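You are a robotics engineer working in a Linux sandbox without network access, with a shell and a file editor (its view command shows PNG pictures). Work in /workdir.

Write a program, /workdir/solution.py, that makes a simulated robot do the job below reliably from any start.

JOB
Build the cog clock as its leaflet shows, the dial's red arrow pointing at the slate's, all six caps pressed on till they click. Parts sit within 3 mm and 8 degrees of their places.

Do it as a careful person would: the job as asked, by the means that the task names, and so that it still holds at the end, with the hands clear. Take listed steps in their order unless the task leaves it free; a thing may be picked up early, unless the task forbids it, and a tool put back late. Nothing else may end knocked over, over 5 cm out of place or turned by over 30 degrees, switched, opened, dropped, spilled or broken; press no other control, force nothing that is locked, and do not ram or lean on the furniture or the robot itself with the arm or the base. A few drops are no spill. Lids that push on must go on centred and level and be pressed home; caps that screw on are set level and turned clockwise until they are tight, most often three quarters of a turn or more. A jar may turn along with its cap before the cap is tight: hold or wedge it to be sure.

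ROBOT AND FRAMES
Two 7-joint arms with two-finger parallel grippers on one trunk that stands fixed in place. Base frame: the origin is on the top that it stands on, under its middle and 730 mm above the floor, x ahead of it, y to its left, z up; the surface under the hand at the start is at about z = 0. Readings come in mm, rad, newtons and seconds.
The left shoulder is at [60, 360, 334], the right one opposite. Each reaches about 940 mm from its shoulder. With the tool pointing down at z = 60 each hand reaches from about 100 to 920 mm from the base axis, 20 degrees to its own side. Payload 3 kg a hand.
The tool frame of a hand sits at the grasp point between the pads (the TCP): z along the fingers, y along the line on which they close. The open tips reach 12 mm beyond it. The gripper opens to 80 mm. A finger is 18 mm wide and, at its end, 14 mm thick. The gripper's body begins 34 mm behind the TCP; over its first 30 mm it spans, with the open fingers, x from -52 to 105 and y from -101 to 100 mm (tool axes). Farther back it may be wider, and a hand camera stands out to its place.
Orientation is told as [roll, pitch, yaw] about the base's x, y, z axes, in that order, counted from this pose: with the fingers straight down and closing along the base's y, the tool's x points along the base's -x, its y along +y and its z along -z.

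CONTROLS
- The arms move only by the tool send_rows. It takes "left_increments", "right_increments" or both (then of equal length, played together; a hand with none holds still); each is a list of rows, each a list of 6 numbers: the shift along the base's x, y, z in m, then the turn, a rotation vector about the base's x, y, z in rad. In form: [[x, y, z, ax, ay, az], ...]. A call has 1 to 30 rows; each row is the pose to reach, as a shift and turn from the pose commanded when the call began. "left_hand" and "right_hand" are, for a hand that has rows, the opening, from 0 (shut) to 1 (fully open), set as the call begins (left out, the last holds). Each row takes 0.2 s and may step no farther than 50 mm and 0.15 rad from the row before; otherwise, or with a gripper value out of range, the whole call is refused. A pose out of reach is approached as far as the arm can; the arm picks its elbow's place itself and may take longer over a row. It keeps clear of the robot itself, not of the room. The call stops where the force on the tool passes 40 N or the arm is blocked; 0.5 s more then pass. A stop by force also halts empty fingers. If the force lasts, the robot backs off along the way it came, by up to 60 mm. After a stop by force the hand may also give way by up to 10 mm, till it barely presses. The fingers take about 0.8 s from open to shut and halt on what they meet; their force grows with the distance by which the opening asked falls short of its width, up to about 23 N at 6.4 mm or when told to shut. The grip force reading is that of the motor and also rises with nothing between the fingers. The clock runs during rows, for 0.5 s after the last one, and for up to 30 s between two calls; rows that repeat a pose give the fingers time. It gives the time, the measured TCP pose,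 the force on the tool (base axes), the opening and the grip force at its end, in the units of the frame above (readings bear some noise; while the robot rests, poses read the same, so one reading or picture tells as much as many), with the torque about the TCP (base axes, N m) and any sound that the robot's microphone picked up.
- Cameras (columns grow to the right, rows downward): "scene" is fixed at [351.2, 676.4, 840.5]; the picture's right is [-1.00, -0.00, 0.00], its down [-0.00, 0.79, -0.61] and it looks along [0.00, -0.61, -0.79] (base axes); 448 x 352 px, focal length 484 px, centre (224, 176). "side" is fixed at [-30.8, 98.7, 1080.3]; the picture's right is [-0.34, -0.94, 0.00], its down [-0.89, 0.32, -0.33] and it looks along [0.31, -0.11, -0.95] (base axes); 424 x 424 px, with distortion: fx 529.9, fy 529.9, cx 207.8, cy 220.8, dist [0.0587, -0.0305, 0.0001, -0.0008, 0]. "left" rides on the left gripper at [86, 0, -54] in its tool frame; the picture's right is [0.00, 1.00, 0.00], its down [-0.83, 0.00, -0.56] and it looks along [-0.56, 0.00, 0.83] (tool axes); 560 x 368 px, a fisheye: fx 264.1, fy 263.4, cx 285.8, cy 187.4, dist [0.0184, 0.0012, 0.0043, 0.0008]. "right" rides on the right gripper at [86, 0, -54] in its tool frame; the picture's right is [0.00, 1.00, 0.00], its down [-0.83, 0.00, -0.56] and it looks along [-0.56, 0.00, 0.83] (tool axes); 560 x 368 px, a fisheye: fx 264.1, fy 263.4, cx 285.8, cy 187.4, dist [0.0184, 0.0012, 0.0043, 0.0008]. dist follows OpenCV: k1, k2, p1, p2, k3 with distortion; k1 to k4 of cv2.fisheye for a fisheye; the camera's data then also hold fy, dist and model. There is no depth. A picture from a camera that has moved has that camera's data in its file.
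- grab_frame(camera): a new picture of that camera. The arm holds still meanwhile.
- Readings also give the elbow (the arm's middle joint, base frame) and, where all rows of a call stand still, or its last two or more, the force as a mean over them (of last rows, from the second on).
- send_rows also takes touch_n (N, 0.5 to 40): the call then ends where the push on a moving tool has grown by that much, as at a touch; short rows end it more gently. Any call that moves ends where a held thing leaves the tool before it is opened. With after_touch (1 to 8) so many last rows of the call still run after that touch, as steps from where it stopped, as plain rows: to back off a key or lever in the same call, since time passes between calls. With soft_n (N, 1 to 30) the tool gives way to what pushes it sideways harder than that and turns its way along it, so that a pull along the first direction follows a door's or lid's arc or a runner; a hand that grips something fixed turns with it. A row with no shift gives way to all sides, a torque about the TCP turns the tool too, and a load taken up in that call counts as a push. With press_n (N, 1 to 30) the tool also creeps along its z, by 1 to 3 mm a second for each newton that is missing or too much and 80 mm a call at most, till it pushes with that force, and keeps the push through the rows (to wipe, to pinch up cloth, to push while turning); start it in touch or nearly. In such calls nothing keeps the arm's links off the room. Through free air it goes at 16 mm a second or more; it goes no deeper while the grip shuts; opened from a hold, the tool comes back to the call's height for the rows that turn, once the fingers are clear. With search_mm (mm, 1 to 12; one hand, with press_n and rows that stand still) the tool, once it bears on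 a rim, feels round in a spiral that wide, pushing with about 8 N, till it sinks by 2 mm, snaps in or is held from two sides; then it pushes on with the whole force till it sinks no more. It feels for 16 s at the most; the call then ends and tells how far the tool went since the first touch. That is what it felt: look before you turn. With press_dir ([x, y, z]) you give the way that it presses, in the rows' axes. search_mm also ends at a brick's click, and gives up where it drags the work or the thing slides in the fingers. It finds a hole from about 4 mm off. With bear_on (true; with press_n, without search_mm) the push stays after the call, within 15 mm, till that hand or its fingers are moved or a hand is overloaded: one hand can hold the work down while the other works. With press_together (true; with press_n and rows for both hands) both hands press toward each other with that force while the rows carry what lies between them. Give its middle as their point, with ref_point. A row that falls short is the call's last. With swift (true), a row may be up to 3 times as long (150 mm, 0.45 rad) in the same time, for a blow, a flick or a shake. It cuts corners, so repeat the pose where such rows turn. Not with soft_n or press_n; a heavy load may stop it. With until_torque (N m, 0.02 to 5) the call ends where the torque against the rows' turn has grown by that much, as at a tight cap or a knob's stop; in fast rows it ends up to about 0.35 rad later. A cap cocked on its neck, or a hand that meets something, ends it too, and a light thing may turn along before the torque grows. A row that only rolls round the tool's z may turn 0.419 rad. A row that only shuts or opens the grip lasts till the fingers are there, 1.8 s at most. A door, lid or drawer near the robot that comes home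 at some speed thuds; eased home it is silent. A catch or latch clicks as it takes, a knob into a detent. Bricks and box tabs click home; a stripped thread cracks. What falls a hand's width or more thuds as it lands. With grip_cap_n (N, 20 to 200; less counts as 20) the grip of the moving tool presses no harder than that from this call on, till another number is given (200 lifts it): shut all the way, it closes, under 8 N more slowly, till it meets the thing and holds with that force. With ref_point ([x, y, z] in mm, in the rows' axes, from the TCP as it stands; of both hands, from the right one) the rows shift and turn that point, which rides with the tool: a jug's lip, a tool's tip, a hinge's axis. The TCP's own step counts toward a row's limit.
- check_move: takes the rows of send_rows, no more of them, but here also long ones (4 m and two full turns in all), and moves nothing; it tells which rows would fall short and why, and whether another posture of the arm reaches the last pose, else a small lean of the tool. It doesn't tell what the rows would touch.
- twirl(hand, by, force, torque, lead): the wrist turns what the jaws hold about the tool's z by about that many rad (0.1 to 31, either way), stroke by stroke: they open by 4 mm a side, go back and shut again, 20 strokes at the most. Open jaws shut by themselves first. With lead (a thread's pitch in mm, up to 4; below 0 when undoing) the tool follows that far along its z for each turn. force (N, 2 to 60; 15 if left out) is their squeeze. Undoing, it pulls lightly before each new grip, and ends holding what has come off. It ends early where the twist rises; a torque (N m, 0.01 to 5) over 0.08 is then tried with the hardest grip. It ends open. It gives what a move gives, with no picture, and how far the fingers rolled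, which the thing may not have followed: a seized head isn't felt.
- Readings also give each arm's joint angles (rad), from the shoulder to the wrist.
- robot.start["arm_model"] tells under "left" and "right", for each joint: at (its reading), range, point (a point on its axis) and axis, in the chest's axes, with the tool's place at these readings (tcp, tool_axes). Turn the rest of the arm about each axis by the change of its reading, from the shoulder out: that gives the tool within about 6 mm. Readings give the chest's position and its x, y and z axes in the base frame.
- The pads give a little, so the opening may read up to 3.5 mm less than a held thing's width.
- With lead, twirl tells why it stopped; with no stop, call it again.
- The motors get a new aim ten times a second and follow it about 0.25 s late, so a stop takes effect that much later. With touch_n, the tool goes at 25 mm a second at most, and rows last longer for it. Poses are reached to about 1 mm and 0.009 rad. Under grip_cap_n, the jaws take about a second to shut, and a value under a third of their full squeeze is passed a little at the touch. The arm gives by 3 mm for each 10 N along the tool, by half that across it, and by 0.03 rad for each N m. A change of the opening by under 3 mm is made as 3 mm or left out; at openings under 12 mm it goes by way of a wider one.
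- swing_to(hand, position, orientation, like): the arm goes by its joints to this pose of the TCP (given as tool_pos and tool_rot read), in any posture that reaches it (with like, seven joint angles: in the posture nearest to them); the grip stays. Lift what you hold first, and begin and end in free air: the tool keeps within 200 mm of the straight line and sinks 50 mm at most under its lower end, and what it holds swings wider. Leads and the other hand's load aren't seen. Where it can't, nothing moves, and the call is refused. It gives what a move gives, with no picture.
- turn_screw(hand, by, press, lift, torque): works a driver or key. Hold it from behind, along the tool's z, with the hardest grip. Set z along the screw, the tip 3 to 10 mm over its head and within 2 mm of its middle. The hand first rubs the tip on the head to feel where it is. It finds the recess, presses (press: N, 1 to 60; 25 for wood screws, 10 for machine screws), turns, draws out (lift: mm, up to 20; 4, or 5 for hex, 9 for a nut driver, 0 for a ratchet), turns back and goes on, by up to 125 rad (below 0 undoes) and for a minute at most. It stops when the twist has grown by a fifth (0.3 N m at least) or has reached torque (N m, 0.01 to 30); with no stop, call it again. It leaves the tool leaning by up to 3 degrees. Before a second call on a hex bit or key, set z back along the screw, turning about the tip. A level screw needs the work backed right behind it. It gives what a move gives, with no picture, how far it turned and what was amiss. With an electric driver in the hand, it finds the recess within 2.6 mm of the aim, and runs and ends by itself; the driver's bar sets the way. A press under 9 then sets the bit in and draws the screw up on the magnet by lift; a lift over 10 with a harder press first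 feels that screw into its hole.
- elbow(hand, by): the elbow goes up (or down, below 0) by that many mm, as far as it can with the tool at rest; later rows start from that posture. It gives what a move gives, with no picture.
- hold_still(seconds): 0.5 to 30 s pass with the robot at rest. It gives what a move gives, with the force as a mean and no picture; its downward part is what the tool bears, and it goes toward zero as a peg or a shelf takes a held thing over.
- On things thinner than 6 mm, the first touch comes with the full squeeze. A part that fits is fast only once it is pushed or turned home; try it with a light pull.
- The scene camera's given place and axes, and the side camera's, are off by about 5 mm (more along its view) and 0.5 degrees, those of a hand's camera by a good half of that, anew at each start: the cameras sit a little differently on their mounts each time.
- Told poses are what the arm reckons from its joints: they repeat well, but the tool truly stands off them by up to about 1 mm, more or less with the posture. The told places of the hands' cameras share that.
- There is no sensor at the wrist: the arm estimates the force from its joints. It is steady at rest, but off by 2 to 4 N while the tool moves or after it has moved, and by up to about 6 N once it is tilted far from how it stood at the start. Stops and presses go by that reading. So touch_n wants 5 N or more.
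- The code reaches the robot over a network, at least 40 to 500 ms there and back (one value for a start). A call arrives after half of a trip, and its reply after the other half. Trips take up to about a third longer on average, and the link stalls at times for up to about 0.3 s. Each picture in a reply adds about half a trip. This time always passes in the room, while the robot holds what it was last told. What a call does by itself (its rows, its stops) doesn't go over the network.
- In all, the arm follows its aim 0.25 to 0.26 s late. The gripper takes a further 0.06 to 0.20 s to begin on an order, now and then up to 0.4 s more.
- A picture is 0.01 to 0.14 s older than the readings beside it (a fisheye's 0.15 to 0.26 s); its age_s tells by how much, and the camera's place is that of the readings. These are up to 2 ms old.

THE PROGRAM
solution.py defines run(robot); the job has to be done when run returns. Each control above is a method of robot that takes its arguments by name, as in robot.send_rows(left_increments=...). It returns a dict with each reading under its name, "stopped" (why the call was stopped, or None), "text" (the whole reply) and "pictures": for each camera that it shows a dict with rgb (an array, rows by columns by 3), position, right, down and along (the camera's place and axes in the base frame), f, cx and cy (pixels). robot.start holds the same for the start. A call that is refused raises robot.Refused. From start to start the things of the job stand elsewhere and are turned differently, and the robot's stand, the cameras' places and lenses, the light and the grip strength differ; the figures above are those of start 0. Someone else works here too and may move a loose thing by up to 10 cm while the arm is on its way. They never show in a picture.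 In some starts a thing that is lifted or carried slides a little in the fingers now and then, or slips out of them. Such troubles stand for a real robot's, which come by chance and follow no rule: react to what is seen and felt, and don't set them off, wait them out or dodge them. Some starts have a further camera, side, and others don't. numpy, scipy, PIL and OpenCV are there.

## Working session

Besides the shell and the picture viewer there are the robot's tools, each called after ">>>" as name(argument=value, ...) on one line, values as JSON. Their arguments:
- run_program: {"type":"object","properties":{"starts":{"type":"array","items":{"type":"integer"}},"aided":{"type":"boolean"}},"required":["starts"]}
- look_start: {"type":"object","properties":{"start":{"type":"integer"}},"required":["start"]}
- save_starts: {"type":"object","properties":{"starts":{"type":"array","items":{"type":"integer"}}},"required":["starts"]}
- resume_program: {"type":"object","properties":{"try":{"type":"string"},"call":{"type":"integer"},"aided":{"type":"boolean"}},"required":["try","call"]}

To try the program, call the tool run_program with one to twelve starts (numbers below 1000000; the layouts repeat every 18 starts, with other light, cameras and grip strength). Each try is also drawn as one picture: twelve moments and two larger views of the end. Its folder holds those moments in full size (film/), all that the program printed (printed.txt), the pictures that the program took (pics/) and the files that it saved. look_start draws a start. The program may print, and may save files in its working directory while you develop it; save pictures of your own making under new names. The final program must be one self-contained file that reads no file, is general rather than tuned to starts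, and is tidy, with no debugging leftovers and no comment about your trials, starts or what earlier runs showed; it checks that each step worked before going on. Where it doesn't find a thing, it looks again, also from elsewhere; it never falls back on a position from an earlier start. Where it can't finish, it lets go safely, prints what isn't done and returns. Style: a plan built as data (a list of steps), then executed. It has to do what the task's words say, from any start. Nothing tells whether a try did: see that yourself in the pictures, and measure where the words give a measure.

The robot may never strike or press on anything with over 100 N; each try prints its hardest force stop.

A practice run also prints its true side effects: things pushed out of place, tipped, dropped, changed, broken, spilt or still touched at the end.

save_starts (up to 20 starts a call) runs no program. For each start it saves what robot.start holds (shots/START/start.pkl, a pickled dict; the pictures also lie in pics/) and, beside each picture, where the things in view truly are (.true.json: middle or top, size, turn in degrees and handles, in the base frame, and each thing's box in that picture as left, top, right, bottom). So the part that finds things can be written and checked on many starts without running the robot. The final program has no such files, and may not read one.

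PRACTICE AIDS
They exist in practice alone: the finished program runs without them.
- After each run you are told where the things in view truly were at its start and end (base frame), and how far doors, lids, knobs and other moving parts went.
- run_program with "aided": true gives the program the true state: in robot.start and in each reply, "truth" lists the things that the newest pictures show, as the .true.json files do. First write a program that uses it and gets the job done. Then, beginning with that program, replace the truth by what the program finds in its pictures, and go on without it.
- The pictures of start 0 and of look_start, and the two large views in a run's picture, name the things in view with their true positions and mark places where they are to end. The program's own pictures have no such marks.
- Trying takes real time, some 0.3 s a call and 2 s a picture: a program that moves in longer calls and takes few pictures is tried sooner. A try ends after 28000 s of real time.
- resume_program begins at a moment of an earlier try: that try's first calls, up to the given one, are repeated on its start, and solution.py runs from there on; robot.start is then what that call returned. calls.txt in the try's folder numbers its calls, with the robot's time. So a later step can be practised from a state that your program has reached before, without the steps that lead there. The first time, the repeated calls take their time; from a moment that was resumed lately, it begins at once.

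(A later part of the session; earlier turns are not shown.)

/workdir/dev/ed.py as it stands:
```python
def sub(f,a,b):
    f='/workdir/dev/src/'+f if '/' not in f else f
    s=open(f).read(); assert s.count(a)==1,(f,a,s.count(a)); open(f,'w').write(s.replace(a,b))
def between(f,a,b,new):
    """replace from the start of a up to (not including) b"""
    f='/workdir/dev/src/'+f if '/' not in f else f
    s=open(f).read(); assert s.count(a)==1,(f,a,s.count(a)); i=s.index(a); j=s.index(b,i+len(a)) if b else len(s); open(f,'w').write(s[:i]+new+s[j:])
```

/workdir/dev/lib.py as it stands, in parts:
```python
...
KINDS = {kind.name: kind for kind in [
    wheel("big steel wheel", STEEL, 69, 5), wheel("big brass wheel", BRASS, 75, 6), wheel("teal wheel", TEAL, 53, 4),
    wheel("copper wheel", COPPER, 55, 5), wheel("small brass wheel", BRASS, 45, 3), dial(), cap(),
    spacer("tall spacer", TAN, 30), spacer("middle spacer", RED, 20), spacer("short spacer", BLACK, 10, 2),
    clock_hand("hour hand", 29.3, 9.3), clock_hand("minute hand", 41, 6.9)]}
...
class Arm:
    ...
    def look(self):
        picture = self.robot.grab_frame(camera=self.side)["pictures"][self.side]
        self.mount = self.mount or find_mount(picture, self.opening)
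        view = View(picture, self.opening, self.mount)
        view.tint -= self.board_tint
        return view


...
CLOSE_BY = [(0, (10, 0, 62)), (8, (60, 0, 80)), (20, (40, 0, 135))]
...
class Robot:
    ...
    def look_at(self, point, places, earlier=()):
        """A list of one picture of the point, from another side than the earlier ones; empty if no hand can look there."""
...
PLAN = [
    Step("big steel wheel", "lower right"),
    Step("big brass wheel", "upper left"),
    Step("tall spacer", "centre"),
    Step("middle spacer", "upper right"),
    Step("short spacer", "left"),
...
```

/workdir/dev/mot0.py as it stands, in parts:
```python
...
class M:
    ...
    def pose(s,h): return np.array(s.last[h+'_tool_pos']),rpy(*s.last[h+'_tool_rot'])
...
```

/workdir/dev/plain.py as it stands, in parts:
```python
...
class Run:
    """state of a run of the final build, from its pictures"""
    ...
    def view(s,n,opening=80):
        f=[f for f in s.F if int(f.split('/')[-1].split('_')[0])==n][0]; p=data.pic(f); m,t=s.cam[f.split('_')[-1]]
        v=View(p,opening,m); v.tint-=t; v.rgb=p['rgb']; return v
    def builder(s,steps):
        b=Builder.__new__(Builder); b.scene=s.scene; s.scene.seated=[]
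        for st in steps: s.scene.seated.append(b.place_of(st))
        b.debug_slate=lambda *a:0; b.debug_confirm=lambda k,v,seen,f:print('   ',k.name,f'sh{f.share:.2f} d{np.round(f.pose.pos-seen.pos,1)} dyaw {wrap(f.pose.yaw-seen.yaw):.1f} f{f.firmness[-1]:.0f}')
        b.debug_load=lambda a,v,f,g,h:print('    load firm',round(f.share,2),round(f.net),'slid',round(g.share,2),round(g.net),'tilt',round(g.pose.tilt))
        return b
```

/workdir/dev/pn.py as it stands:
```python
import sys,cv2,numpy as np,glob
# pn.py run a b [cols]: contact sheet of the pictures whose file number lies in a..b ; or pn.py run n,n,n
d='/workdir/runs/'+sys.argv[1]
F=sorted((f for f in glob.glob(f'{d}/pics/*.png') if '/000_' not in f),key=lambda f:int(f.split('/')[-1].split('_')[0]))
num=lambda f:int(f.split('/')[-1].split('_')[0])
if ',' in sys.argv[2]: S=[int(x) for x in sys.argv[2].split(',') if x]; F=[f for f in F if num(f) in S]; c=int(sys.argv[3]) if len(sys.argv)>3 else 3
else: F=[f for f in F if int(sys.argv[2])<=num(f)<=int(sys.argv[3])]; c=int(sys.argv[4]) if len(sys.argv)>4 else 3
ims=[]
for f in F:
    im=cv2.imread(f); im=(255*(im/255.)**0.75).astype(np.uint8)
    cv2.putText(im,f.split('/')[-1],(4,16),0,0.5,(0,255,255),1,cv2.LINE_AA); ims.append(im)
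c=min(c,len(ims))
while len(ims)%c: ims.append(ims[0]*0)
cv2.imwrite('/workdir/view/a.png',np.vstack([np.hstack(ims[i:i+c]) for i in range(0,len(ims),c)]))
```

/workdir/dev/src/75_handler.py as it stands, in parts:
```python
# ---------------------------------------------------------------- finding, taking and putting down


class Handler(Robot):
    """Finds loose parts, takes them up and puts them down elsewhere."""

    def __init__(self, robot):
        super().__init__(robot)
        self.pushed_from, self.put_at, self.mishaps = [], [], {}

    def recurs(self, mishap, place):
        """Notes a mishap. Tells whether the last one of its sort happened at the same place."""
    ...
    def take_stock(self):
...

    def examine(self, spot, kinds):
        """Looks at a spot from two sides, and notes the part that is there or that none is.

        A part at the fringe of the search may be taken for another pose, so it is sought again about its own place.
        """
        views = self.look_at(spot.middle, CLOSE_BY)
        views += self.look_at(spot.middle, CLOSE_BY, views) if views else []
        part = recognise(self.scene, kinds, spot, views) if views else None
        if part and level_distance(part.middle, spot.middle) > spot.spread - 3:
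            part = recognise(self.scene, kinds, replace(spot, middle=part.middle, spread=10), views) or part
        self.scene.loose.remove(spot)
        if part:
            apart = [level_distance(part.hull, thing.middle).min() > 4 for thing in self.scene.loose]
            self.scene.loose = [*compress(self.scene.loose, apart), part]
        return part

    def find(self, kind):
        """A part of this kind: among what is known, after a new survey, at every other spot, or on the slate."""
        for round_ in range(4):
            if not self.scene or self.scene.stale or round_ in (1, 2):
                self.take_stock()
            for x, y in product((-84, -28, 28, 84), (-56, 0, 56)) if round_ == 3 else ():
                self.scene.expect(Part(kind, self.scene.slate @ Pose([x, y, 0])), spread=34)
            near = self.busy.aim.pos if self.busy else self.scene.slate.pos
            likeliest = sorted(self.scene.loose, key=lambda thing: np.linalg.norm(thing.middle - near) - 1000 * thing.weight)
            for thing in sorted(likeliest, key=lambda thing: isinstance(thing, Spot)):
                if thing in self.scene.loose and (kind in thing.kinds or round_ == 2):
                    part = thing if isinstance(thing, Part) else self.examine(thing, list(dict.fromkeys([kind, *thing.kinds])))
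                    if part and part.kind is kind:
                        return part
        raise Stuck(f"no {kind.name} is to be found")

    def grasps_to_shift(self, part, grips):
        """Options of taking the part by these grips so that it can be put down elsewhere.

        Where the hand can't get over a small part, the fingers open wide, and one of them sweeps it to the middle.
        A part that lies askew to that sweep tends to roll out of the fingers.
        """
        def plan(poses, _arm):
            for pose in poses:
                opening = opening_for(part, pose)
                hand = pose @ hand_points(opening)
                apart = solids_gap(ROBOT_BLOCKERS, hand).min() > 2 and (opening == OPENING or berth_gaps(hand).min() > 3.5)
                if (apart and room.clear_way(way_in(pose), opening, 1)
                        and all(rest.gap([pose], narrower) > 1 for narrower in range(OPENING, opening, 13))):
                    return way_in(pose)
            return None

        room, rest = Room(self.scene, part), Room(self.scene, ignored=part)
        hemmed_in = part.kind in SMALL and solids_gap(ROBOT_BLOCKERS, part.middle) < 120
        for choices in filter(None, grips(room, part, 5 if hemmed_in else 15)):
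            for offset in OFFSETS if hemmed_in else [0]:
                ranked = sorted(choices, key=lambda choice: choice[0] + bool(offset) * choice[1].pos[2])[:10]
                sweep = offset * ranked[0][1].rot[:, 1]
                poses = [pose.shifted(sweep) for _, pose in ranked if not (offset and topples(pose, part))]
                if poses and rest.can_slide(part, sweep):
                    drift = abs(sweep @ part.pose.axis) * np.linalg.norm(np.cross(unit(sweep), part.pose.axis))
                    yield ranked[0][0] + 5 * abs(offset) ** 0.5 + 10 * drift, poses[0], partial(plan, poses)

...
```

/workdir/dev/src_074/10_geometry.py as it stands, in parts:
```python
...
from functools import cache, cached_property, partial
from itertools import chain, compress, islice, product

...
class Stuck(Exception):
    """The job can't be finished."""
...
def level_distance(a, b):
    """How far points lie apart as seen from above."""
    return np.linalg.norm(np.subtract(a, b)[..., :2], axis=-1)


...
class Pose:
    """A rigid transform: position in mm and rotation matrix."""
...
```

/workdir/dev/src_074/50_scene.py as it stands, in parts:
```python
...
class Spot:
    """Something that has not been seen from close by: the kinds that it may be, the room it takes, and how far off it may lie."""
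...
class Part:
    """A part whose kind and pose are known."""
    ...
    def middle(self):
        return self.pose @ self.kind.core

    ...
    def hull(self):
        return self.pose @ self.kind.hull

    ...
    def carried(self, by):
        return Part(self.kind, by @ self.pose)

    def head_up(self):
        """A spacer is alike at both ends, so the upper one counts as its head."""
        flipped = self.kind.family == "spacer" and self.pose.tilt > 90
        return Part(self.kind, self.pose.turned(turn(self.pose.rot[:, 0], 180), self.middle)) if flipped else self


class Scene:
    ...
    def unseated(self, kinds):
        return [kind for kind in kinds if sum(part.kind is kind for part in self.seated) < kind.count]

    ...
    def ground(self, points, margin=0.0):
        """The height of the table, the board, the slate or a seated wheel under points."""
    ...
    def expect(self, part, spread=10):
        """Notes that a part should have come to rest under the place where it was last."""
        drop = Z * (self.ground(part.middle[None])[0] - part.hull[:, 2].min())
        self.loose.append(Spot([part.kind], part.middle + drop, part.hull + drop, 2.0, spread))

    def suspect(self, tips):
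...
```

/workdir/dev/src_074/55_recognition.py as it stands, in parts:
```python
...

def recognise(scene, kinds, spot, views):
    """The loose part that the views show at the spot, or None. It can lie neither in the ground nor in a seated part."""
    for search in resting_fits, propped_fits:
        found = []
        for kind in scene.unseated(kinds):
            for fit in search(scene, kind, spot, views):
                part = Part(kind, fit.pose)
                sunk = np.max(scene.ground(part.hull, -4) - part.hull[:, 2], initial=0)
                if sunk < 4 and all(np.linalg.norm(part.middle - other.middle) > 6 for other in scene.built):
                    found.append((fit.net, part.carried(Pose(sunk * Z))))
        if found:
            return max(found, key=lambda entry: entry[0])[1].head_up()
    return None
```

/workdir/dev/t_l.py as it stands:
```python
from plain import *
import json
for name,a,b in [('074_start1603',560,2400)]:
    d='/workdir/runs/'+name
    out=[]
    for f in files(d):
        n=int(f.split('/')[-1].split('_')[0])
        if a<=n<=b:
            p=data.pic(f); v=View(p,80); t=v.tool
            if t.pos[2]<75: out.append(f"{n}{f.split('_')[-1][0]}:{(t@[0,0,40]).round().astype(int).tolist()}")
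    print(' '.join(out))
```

```bash
cd /workdir/dev && cat > e1.py <<'EOF'
from ed import *
f='55_recognition.py'
between(f,'def recognise(scene',None,'''def recognise(scene, kinds, spot, views):
    """How well the views bear out a loose part at the spot, and that part or None. It can't lie in the ground or a seated part."""
    for search in resting_fits, propped_fits:
        found = []
        for kind in scene.unseated(kinds):
            for fit in search(scene, kind, spot, views):
                part = Part(kind, fit.pose)
                sunk = np.max(scene.ground(part.hull, -4) - part.hull[:, 2], initial=0)
                if sunk < 4 and all(np.linalg.norm(part.middle - other.middle) > 6 for other in scene.built):
                    found.append((fit.net, part.carried(Pose(sunk * Z)).head_up()))
        if found:
            return max(found, key=lambda entry: entry[0])
    return 0, None
''')
sub(f,'''"""How well the views bear out a loose part at the spot, and that part or None. It can't lie in the ground or a seated part."""''',
'''"""How well the views bear out a loose part at the spot, and that part or None."""''')
f='75_handler.py'
between(f,'    def examine(self','    def grasps_to_shift','''    def examine(self, spot, kinds):
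        """Looks at a spot from two sides, and notes the part that is there or that none is.

        A part that barely shows, or lies at the fringe of the search, is sought again about its place, with a further look.
        """
        views = self.look_at(spot.middle, CLOSE_BY)
        views += self.look_at(spot.middle, CLOSE_BY, views) if views else []
        net, part = recognise(self.scene, kinds, spot, views) if views else (0, None)
        if part and (net < 15 or level_distance(part.middle, spot.middle) > spot.spread - 3):
            views += self.look_at(part.middle, CLOSE_BY, views)
            net, part = recognise(self.scene, kinds, replace(spot, middle=part.middle, spread=10), views)
        self.scene.loose.remove(spot)
        if net <= 0:
            return None
        apart = [level_distance(part.hull, thing.middle).min() > 4 for thing in self.scene.loose]
        self.scene.loose = [*compress(self.scene.loose, apart), part]
        return part

    def find(self, kind):
        """A part of this kind: among what is known, after a new survey, at every other spot, or on the slate."""
        for round_ in range(3):
            if not self.scene or self.scene.stale or round_:
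                self.take_stock()
            near = self.busy.aim.pos if self.busy else self.scene.slate.pos
            likeliest = sorted(self.scene.loose, key=lambda thing: np.linalg.norm(thing.middle - near) - 1000 * thing.weight)
            for thing in sorted(likeliest, key=lambda thing: isinstance(thing, Spot)):
                if thing in self.scene.loose and (kind in thing.kinds or round_ == 2):
                    part = thing if isinstance(thing, Part) else self.examine(thing, list(dict.fromkeys([kind, *thing.kinds])))
                    if part and part.kind is kind:
                        return part
        for x, y in islice(self.slate_tour, len(SLATE_PLACES)):
            if part := self.examine(self.scene.expect(Part(kind, self.scene.slate @ Pose([x, y, 0])), spread=34), [kind]):
                return part
        raise Stuck(f"no {kind.name} is to be found")

''')
sub(f,'''putting down


class Handler''','''putting down

# Places on the slate about which a lost part is sought.
SLATE_PLACES = [*product((0, -56, 56), (-28, 28)), *product((-84, -28, 28, 84), (-56, 0, 56))]


class Handler''')
sub(f,'''        self.pushed_from, self.put_at, self.mishaps = [], [], {}
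''','''        self.pushed_from, self.put_at, self.mishaps = [], [], {}
        self.slate_tour = cycle(SLATE_PLACES)
''')
f='50_scene.py'
sub(f,'''        """Notes that a part should have come to rest under the place where it was last."""
        drop = Z * (self.ground(part.middle[None])[0] - part.hull[:, 2].min())
        self.loose.append(Spot([part.kind], part.middle + drop, part.hull + drop, 2.0, spread))
''','''        """Notes and returns the spot where a part should have come to rest: under the place where it was last."""
        drop = Z * (self.ground(part.middle[None])[0] - part.hull[:, 2].min())
        self.loose.append(Spot([part.kind], part.middle + drop, part.hull + drop, 2.0, spread))
        return self.loose[-1]
''')
EOF
python e1.py && rm e1.py && grep -n "itertools" src/*.py && sed -i 's/from itertools import chain, compress, /from itertools import chain, compress, cycle, /' src/10_geometry.py && grep -n "itertools" src/*.py; cd .. && python dev/build.py dev/dbg.py; python dev/pn.py 074_start1602 330 470 4; ls runs/074_start1602/pics/*.png | sed 's/.*\///;s/.png//' | sort -n | sed -n '30,85p' | tr '\n' ' '
```

```text
src/10_geometry.py:4:from itertools import chain, compress, islice, product
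src/10_geometry.py:4:from itertools import chain, compress, cycle, islice, product
200_left 208_left 224_right 234_right 242_right 246_right 259_left 266_left 280_right 290_right 296_right 300_right 308_right 311_right 324_left 331_left 347_right 357_right 365_right 386_left 393_left 402_left 413_left 420_left 429_left 432_left 440_left 448_left 455_left 470_right 479_right 486_right 496_right 512_right 520_right 529_right 539_right 546_right 555_right 572_right 579_right 588_right 607_left 613_left 618_left 622_left 633_right 639_right 644_right 648_right 652_right 658_right 663_right 673_left 679_left 685_left 
```

```bash
cd /workdir && python dev/pn.py 074_start1602 296,300,308,311,347,357,365,386,402,420,429,432 4
```

```text
(no output)
```

View /workdir/view/a.png

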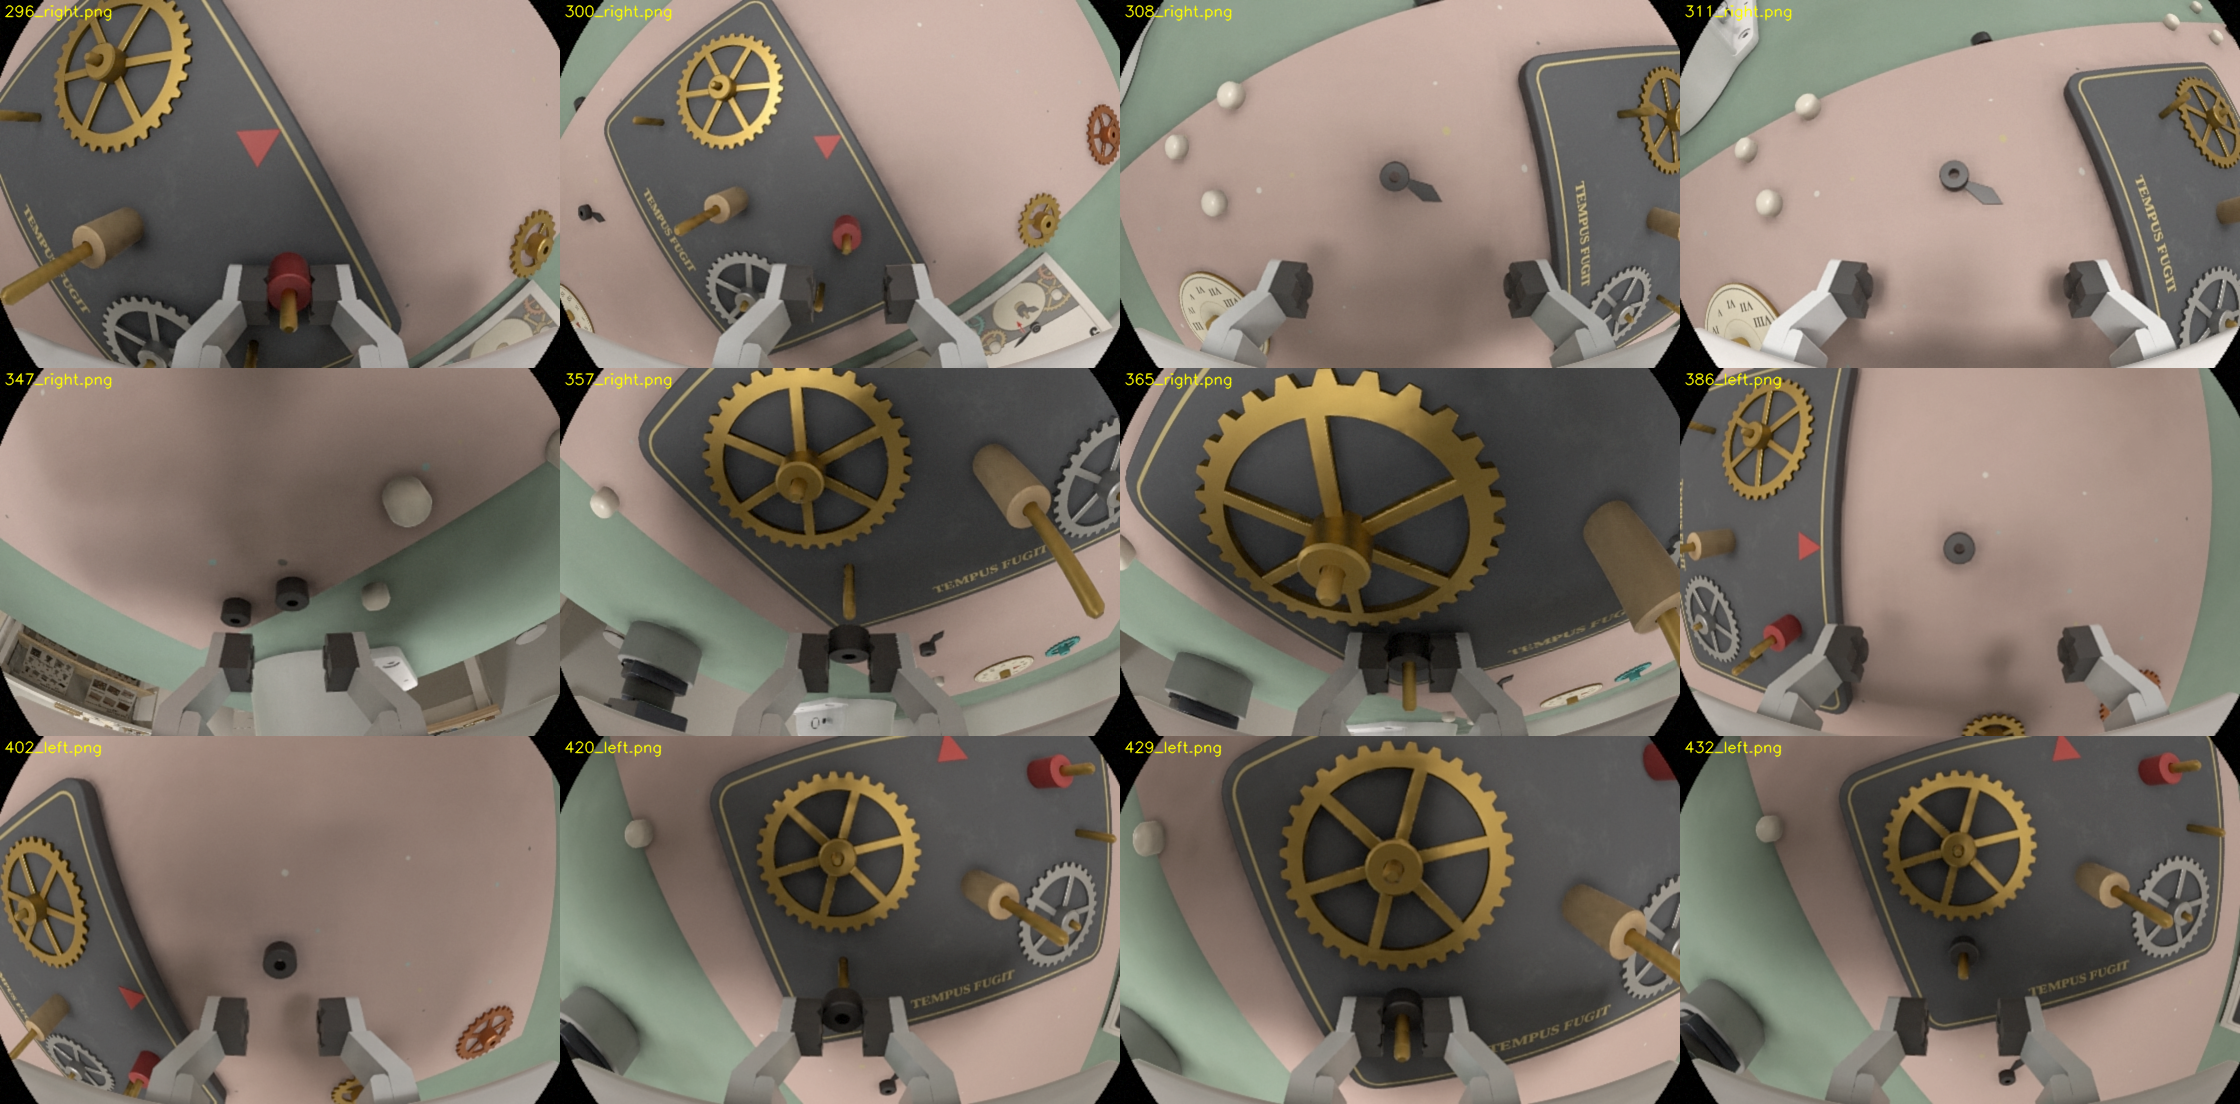

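```bash
cd /workdir && python dev/pn.py 074_start1602 440,448,455,470,479,486,496,512,529,546,555,572 4; cd dev; sed -i "s/('074_start1603',560,2400)/('074_start1602',435,900)/" t_l.py; python t_l.py
```

```text
448l:[202, -62, 21] 455l:[190, -77, 26] 470r:[180, -70, 9] 479r:[205, -71, 24] 486r:[205, -85, 16] 496r:[180, -71, 10] 512r:[450, -452, 24] 520r:[430, -461, 30] 529r:[435, -450, 8] 539r:[435, -433, 24] 546r:[433, -460, 30] 555r:[435, -449, 8] 572r:[434, -432, 24] 579r:[436, -459, 30] 588r:[418, -456, 9] 685l:[235, 301, 24] 707r:[213, 298, 20] 726r:[432, 44, 4] 737r:[442, -284, 32] 754r:[426, -288, 21] 772r:[437, 48, 13] 788l:[493, 335, 32] 795l:[496, 388, -1] 804l:[488, 321, 19] 822l:[280, 21, 12] 840l:[505, 229, 32] 849l:[506, 213, 18] 865l:[416, 86, 20] 876l:[241, 202, 25] 899r:[219, 200, 17]
```

View /workdir/view/a.png

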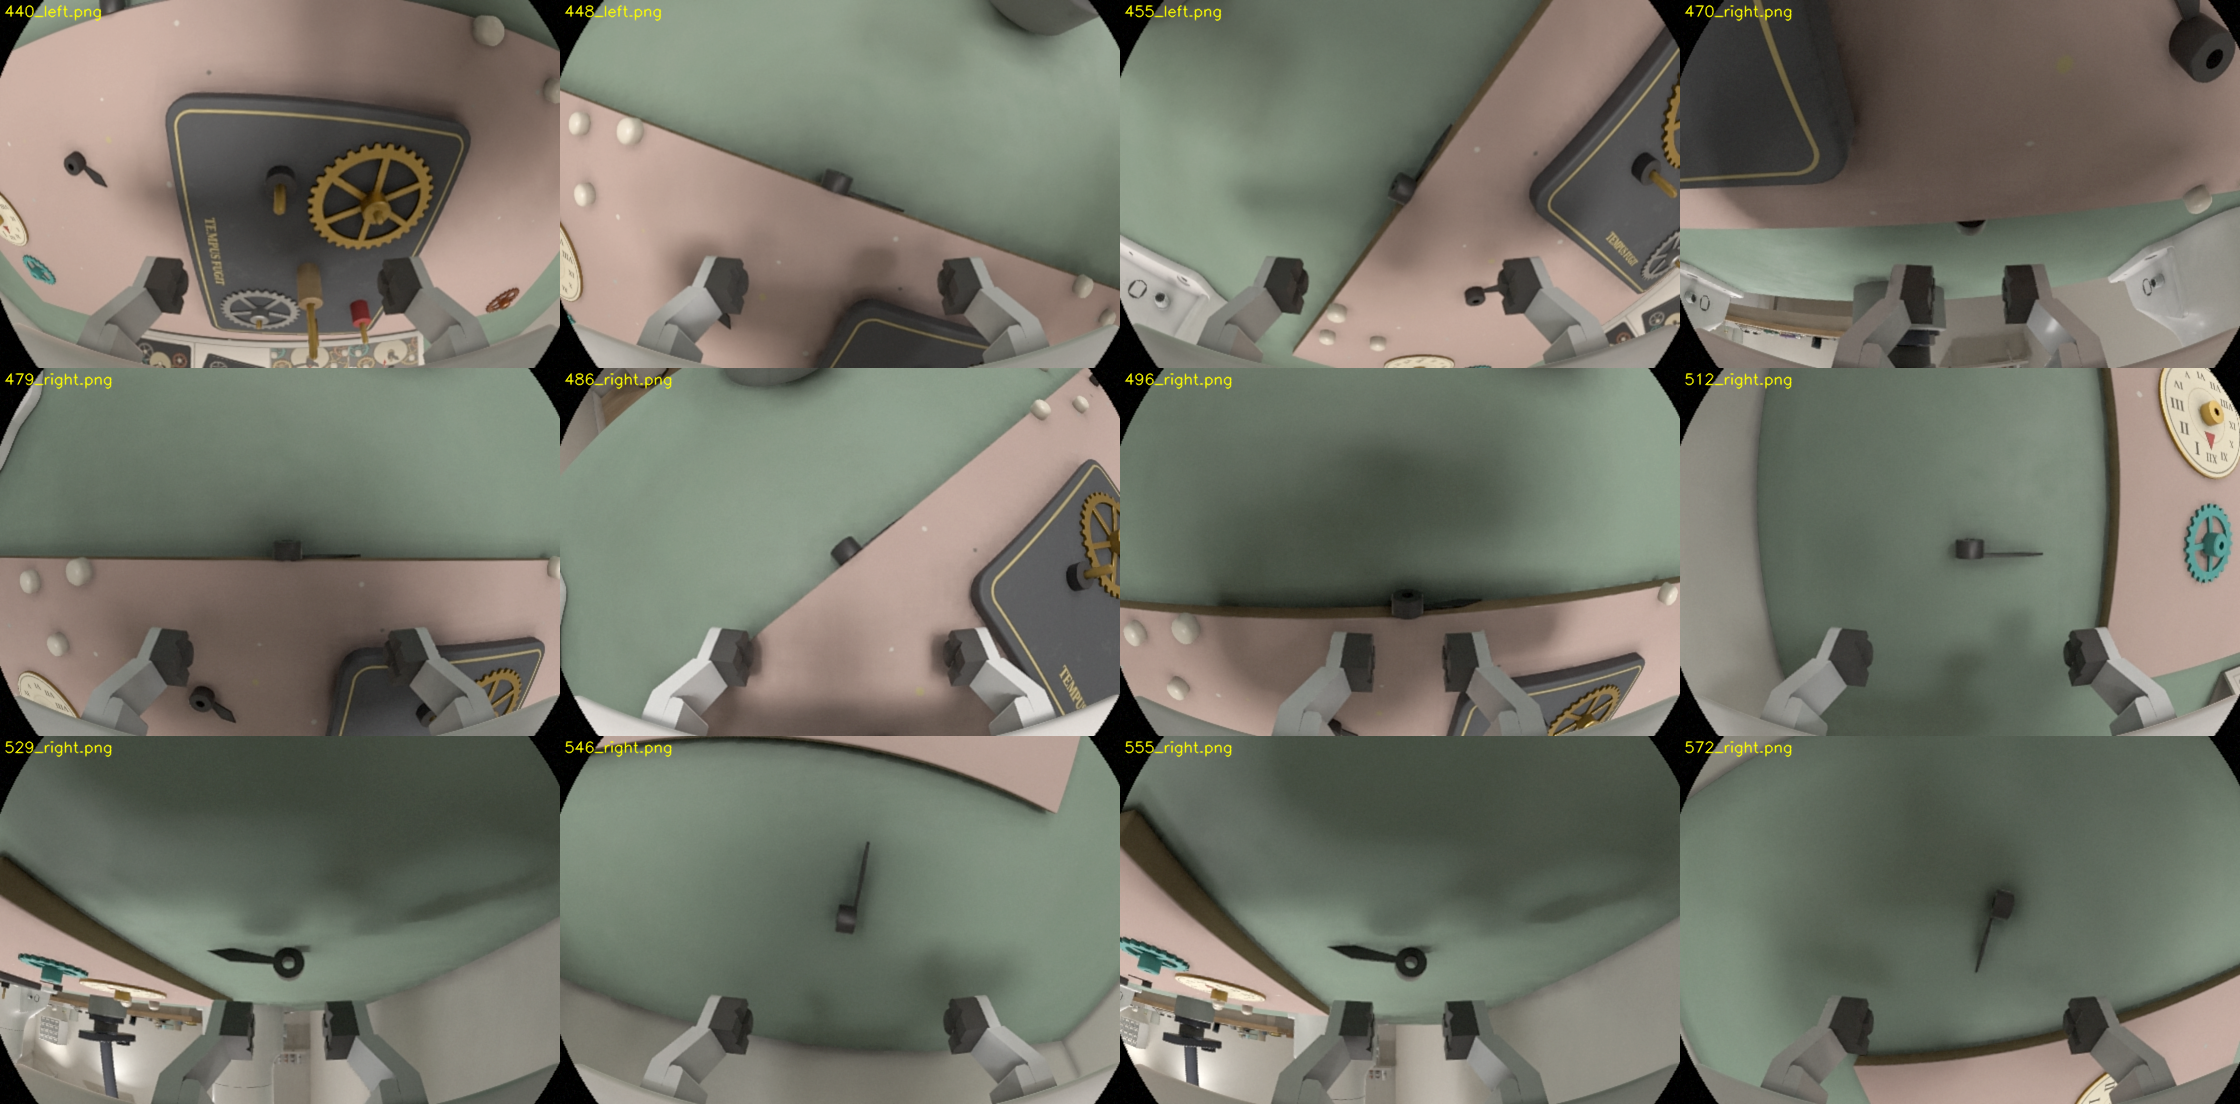

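```bash
cd /workdir/dev && cat > t_like.py <<'EOF'
from plain import *
R=Run('074_start1602'); b=R.builder(PLAN[:5]); sc=R.scene
for a,c in [(448,455),(479,486),(512,520),(539,546),(572,579)]:
    V=[R.view(a),R.view(c)]; p=V[0].tool@(10,0,62); out=f'{a} {p.round()}'
    for k in 'short spacer','hour hand','minute hand':
        net,part=recognise(sc,[KINDS[k]],Spot([],p,p[None],1,12),V); out+=f' | {k} {net:.0f} t{part and round(part.pose.tilt)}'
    print(out)
EOF
timeout 500 python t_like.py
```

```text
448 [185. -68.   5.] | short spacer -5 t86 | hour hand -29 t90 | minute hand -20 t90
479 [187. -71.   8.] | short spacer -2 t90 | hour hand 4 t90 | minute hand 5 t90
512 [ 431. -452.    8.] | short spacer -5 t87 | hour hand 70 t90 | minute hand 100 t90
539 [ 431. -451.    8.] | short spacer -13 t90 | hour hand 46 t90 | minute hand 82 t90
572 [ 431. -450.    8.] | short spacer 0 tNone | hour hand 0 tNone | minute hand 0 tNone
```

```bash
cd /workdir && ls dev && wc -l dev/src/*.py && diff -r dev/src_074 dev/src
```

```text
ba_slate.py
brief.py
build.py
data.py
dbg.py
draw.py
ed.py
final_066.py
final_074.py
gather.py
geo.py
hard.pkl
lib.py
mot.py
mot0.py
pics.py
plain.py
pn.py
recs.py
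scan1.py
scan2.py
scanview.py
selfmap.py
sheet.py
src
src_018
src_036
src_038
src_046
src_052
src_062
src_066
src_074
survey_old.py
t_a.py
t_align.py
t_audit.py
t_audit2.py
t_bias.py
t_bot.py
t_c9.py
t_cap.py
t_cap2.py
t_caps.py
t_conf.py
t_cover.py
t_dark.py
t_dark2.py
t_dark3.py
t_dial.py
t_dump.py
t_edge.py
t_faint.py
t_flip.py
t_hard.py
t_ik.py
t_l.py
t_like.py
t_moves.py
t_opts.py
t_orc.py
t_p10.py
t_p11.py
t_p2.py
t_p3.py
t_p4.py
t_p5.py
t_p6.py
t_p7.py
t_p8.py
t_p9.py
t_picks.py
t_pre.py
t_prop.py
t_prop0.py
t_prop2.py
t_push.py
t_q.py
t_reach.py
t_rec.py
t_right.py
t_self.py
t_self2.py
t_self3.py
t_self4.py
t_self5.py
t_self6.py
t_self7.py
t_shape.py
t_show.py
t_slide.py
t_spots.py
t_stand.py
t_stock.py
t_survey.py
t_sweep.py
t_tall.py
t_terms.py
t_thr.py
t_thr2.py
t_thr3.py
t_why.py
touch1.py
truth_tab.py
x_cap.py
x_corner.py
x_drop.py
x_elbow.py
x_flip.py
x_glide.py
x_hidden.py
x_near.py
x_o2.py
x_o3.py
x_oracle.py
x_ped.py
x_shift.py
x_tip.py
x_turned.py
   130 dev/src/10_geometry.py
    78 dev/src/20_shapes.py
   148 dev/src/25_catalogue.py
   294 dev/src/30_vision.py
   210 dev/src/40_linkage.py
   285 dev/src/50_scene.py
   113 dev/src/55_recognition.py
   217 dev/src/60_room.py
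   137 dev/src/65_grasps.py
   148 dev/src/70_robot.py
   207 dev/src/75_handler.py
   306 dev/src/80_builder.py
    38 dev/src/90_plan.py
  2311 total
diff -r dev/src_074/10_geometry.py dev/src/10_geometry.py
4c4
< from itertools import chain, compress, islice, product
---
> from itertools import chain, compress, cycle, islice, product
diff -r dev/src_074/50_scene.py dev/src/50_scene.py
209c209
<         """Notes that a part should have come to rest under the place where it was last."""
---
>         """Notes and returns the spot where a part should have come to rest: under the place where it was last."""
211a212
>         return self.loose[-1]
diff -r dev/src_074/55_recognition.py dev/src/55_recognition.py
102c102
<     """The loose part that the views show at the spot, or None. It can lie neither in the ground nor in a seated part."""
---
>     """How well the views bear out a loose part at the spot, and that part or None."""
110c110
<                     found.append((fit.net, part.carried(Pose(sunk * Z))))
---
>                     found.append((fit.net, part.carried(Pose(sunk * Z)).head_up()))
112,113c112,113
<             return max(found, key=lambda entry: entry[0])[1].head_up()
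<     return None
---
>             return max(found, key=lambda entry: entry[0])
>     return 0, None
diff -r dev/src_074/75_handler.py dev/src/75_handler.py
2a3,5
> # Places on the slate about which a lost part is sought.
> SLATE_PLACES = [*product((0, -56, 56), (-28, 28)), *product((-84, -28, 28, 84), (-56, 0, 56))]
> 
9a13
>         self.slate_tour = cycle(SLATE_PLACES)
29c33
<         A part at the fringe of the search may be taken for another pose, so it is sought again about its own place.
---
>         A part that barely shows, or lies at the fringe of the search, is sought again about its place, with a further look.
33,35c37,40
<         part = recognise(self.scene, kinds, spot, views) if views else None
<         if part and level_distance(part.middle, spot.middle) > spot.spread - 3:
<             part = recognise(self.scene, kinds, replace(spot, middle=part.middle, spread=10), views) or part
---
>         net, part = recognise(self.scene, kinds, spot, views) if views else (0, None)
>         if part and (net < 15 or level_distance(part.middle, spot.middle) > spot.spread - 3):
>             views += self.look_at(part.middle, CLOSE_BY, views)
>             net, part = recognise(self.scene, kinds, replace(spot, middle=part.middle, spread=10), views)
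37,39c42,45
<         if part:
<             apart = [level_distance(part.hull, thing.middle).min() > 4 for thing in self.scene.loose]
<             self.scene.loose = [*compress(self.scene.loose, apart), part]
---
>         if net <= 0:
>             return None
>         apart = [level_distance(part.hull, thing.middle).min() > 4 for thing in self.scene.loose]
>         self.scene.loose = [*compress(self.scene.loose, apart), part]
44,45c50,51
<         for round_ in range(4):
<             if not self.scene or self.scene.stale or round_ in (1, 2):
---
>         for round_ in range(3):
>             if not self.scene or self.scene.stale or round_:
47,48d52
<             for x, y in product((-84, -28, 28, 84), (-56, 0, 56)) if round_ == 3 else ():
<                 self.scene.expect(Part(kind, self.scene.slate @ Pose([x, y, 0])), spread=34)
55a60,62
>         for x, y in islice(self.slate_tour, len(SLATE_PLACES)):
>             if part := self.examine(self.scene.expect(Part(kind, self.scene.slate @ Pose([x, y, 0])), spread=34), [kind]):
>                 return part
```

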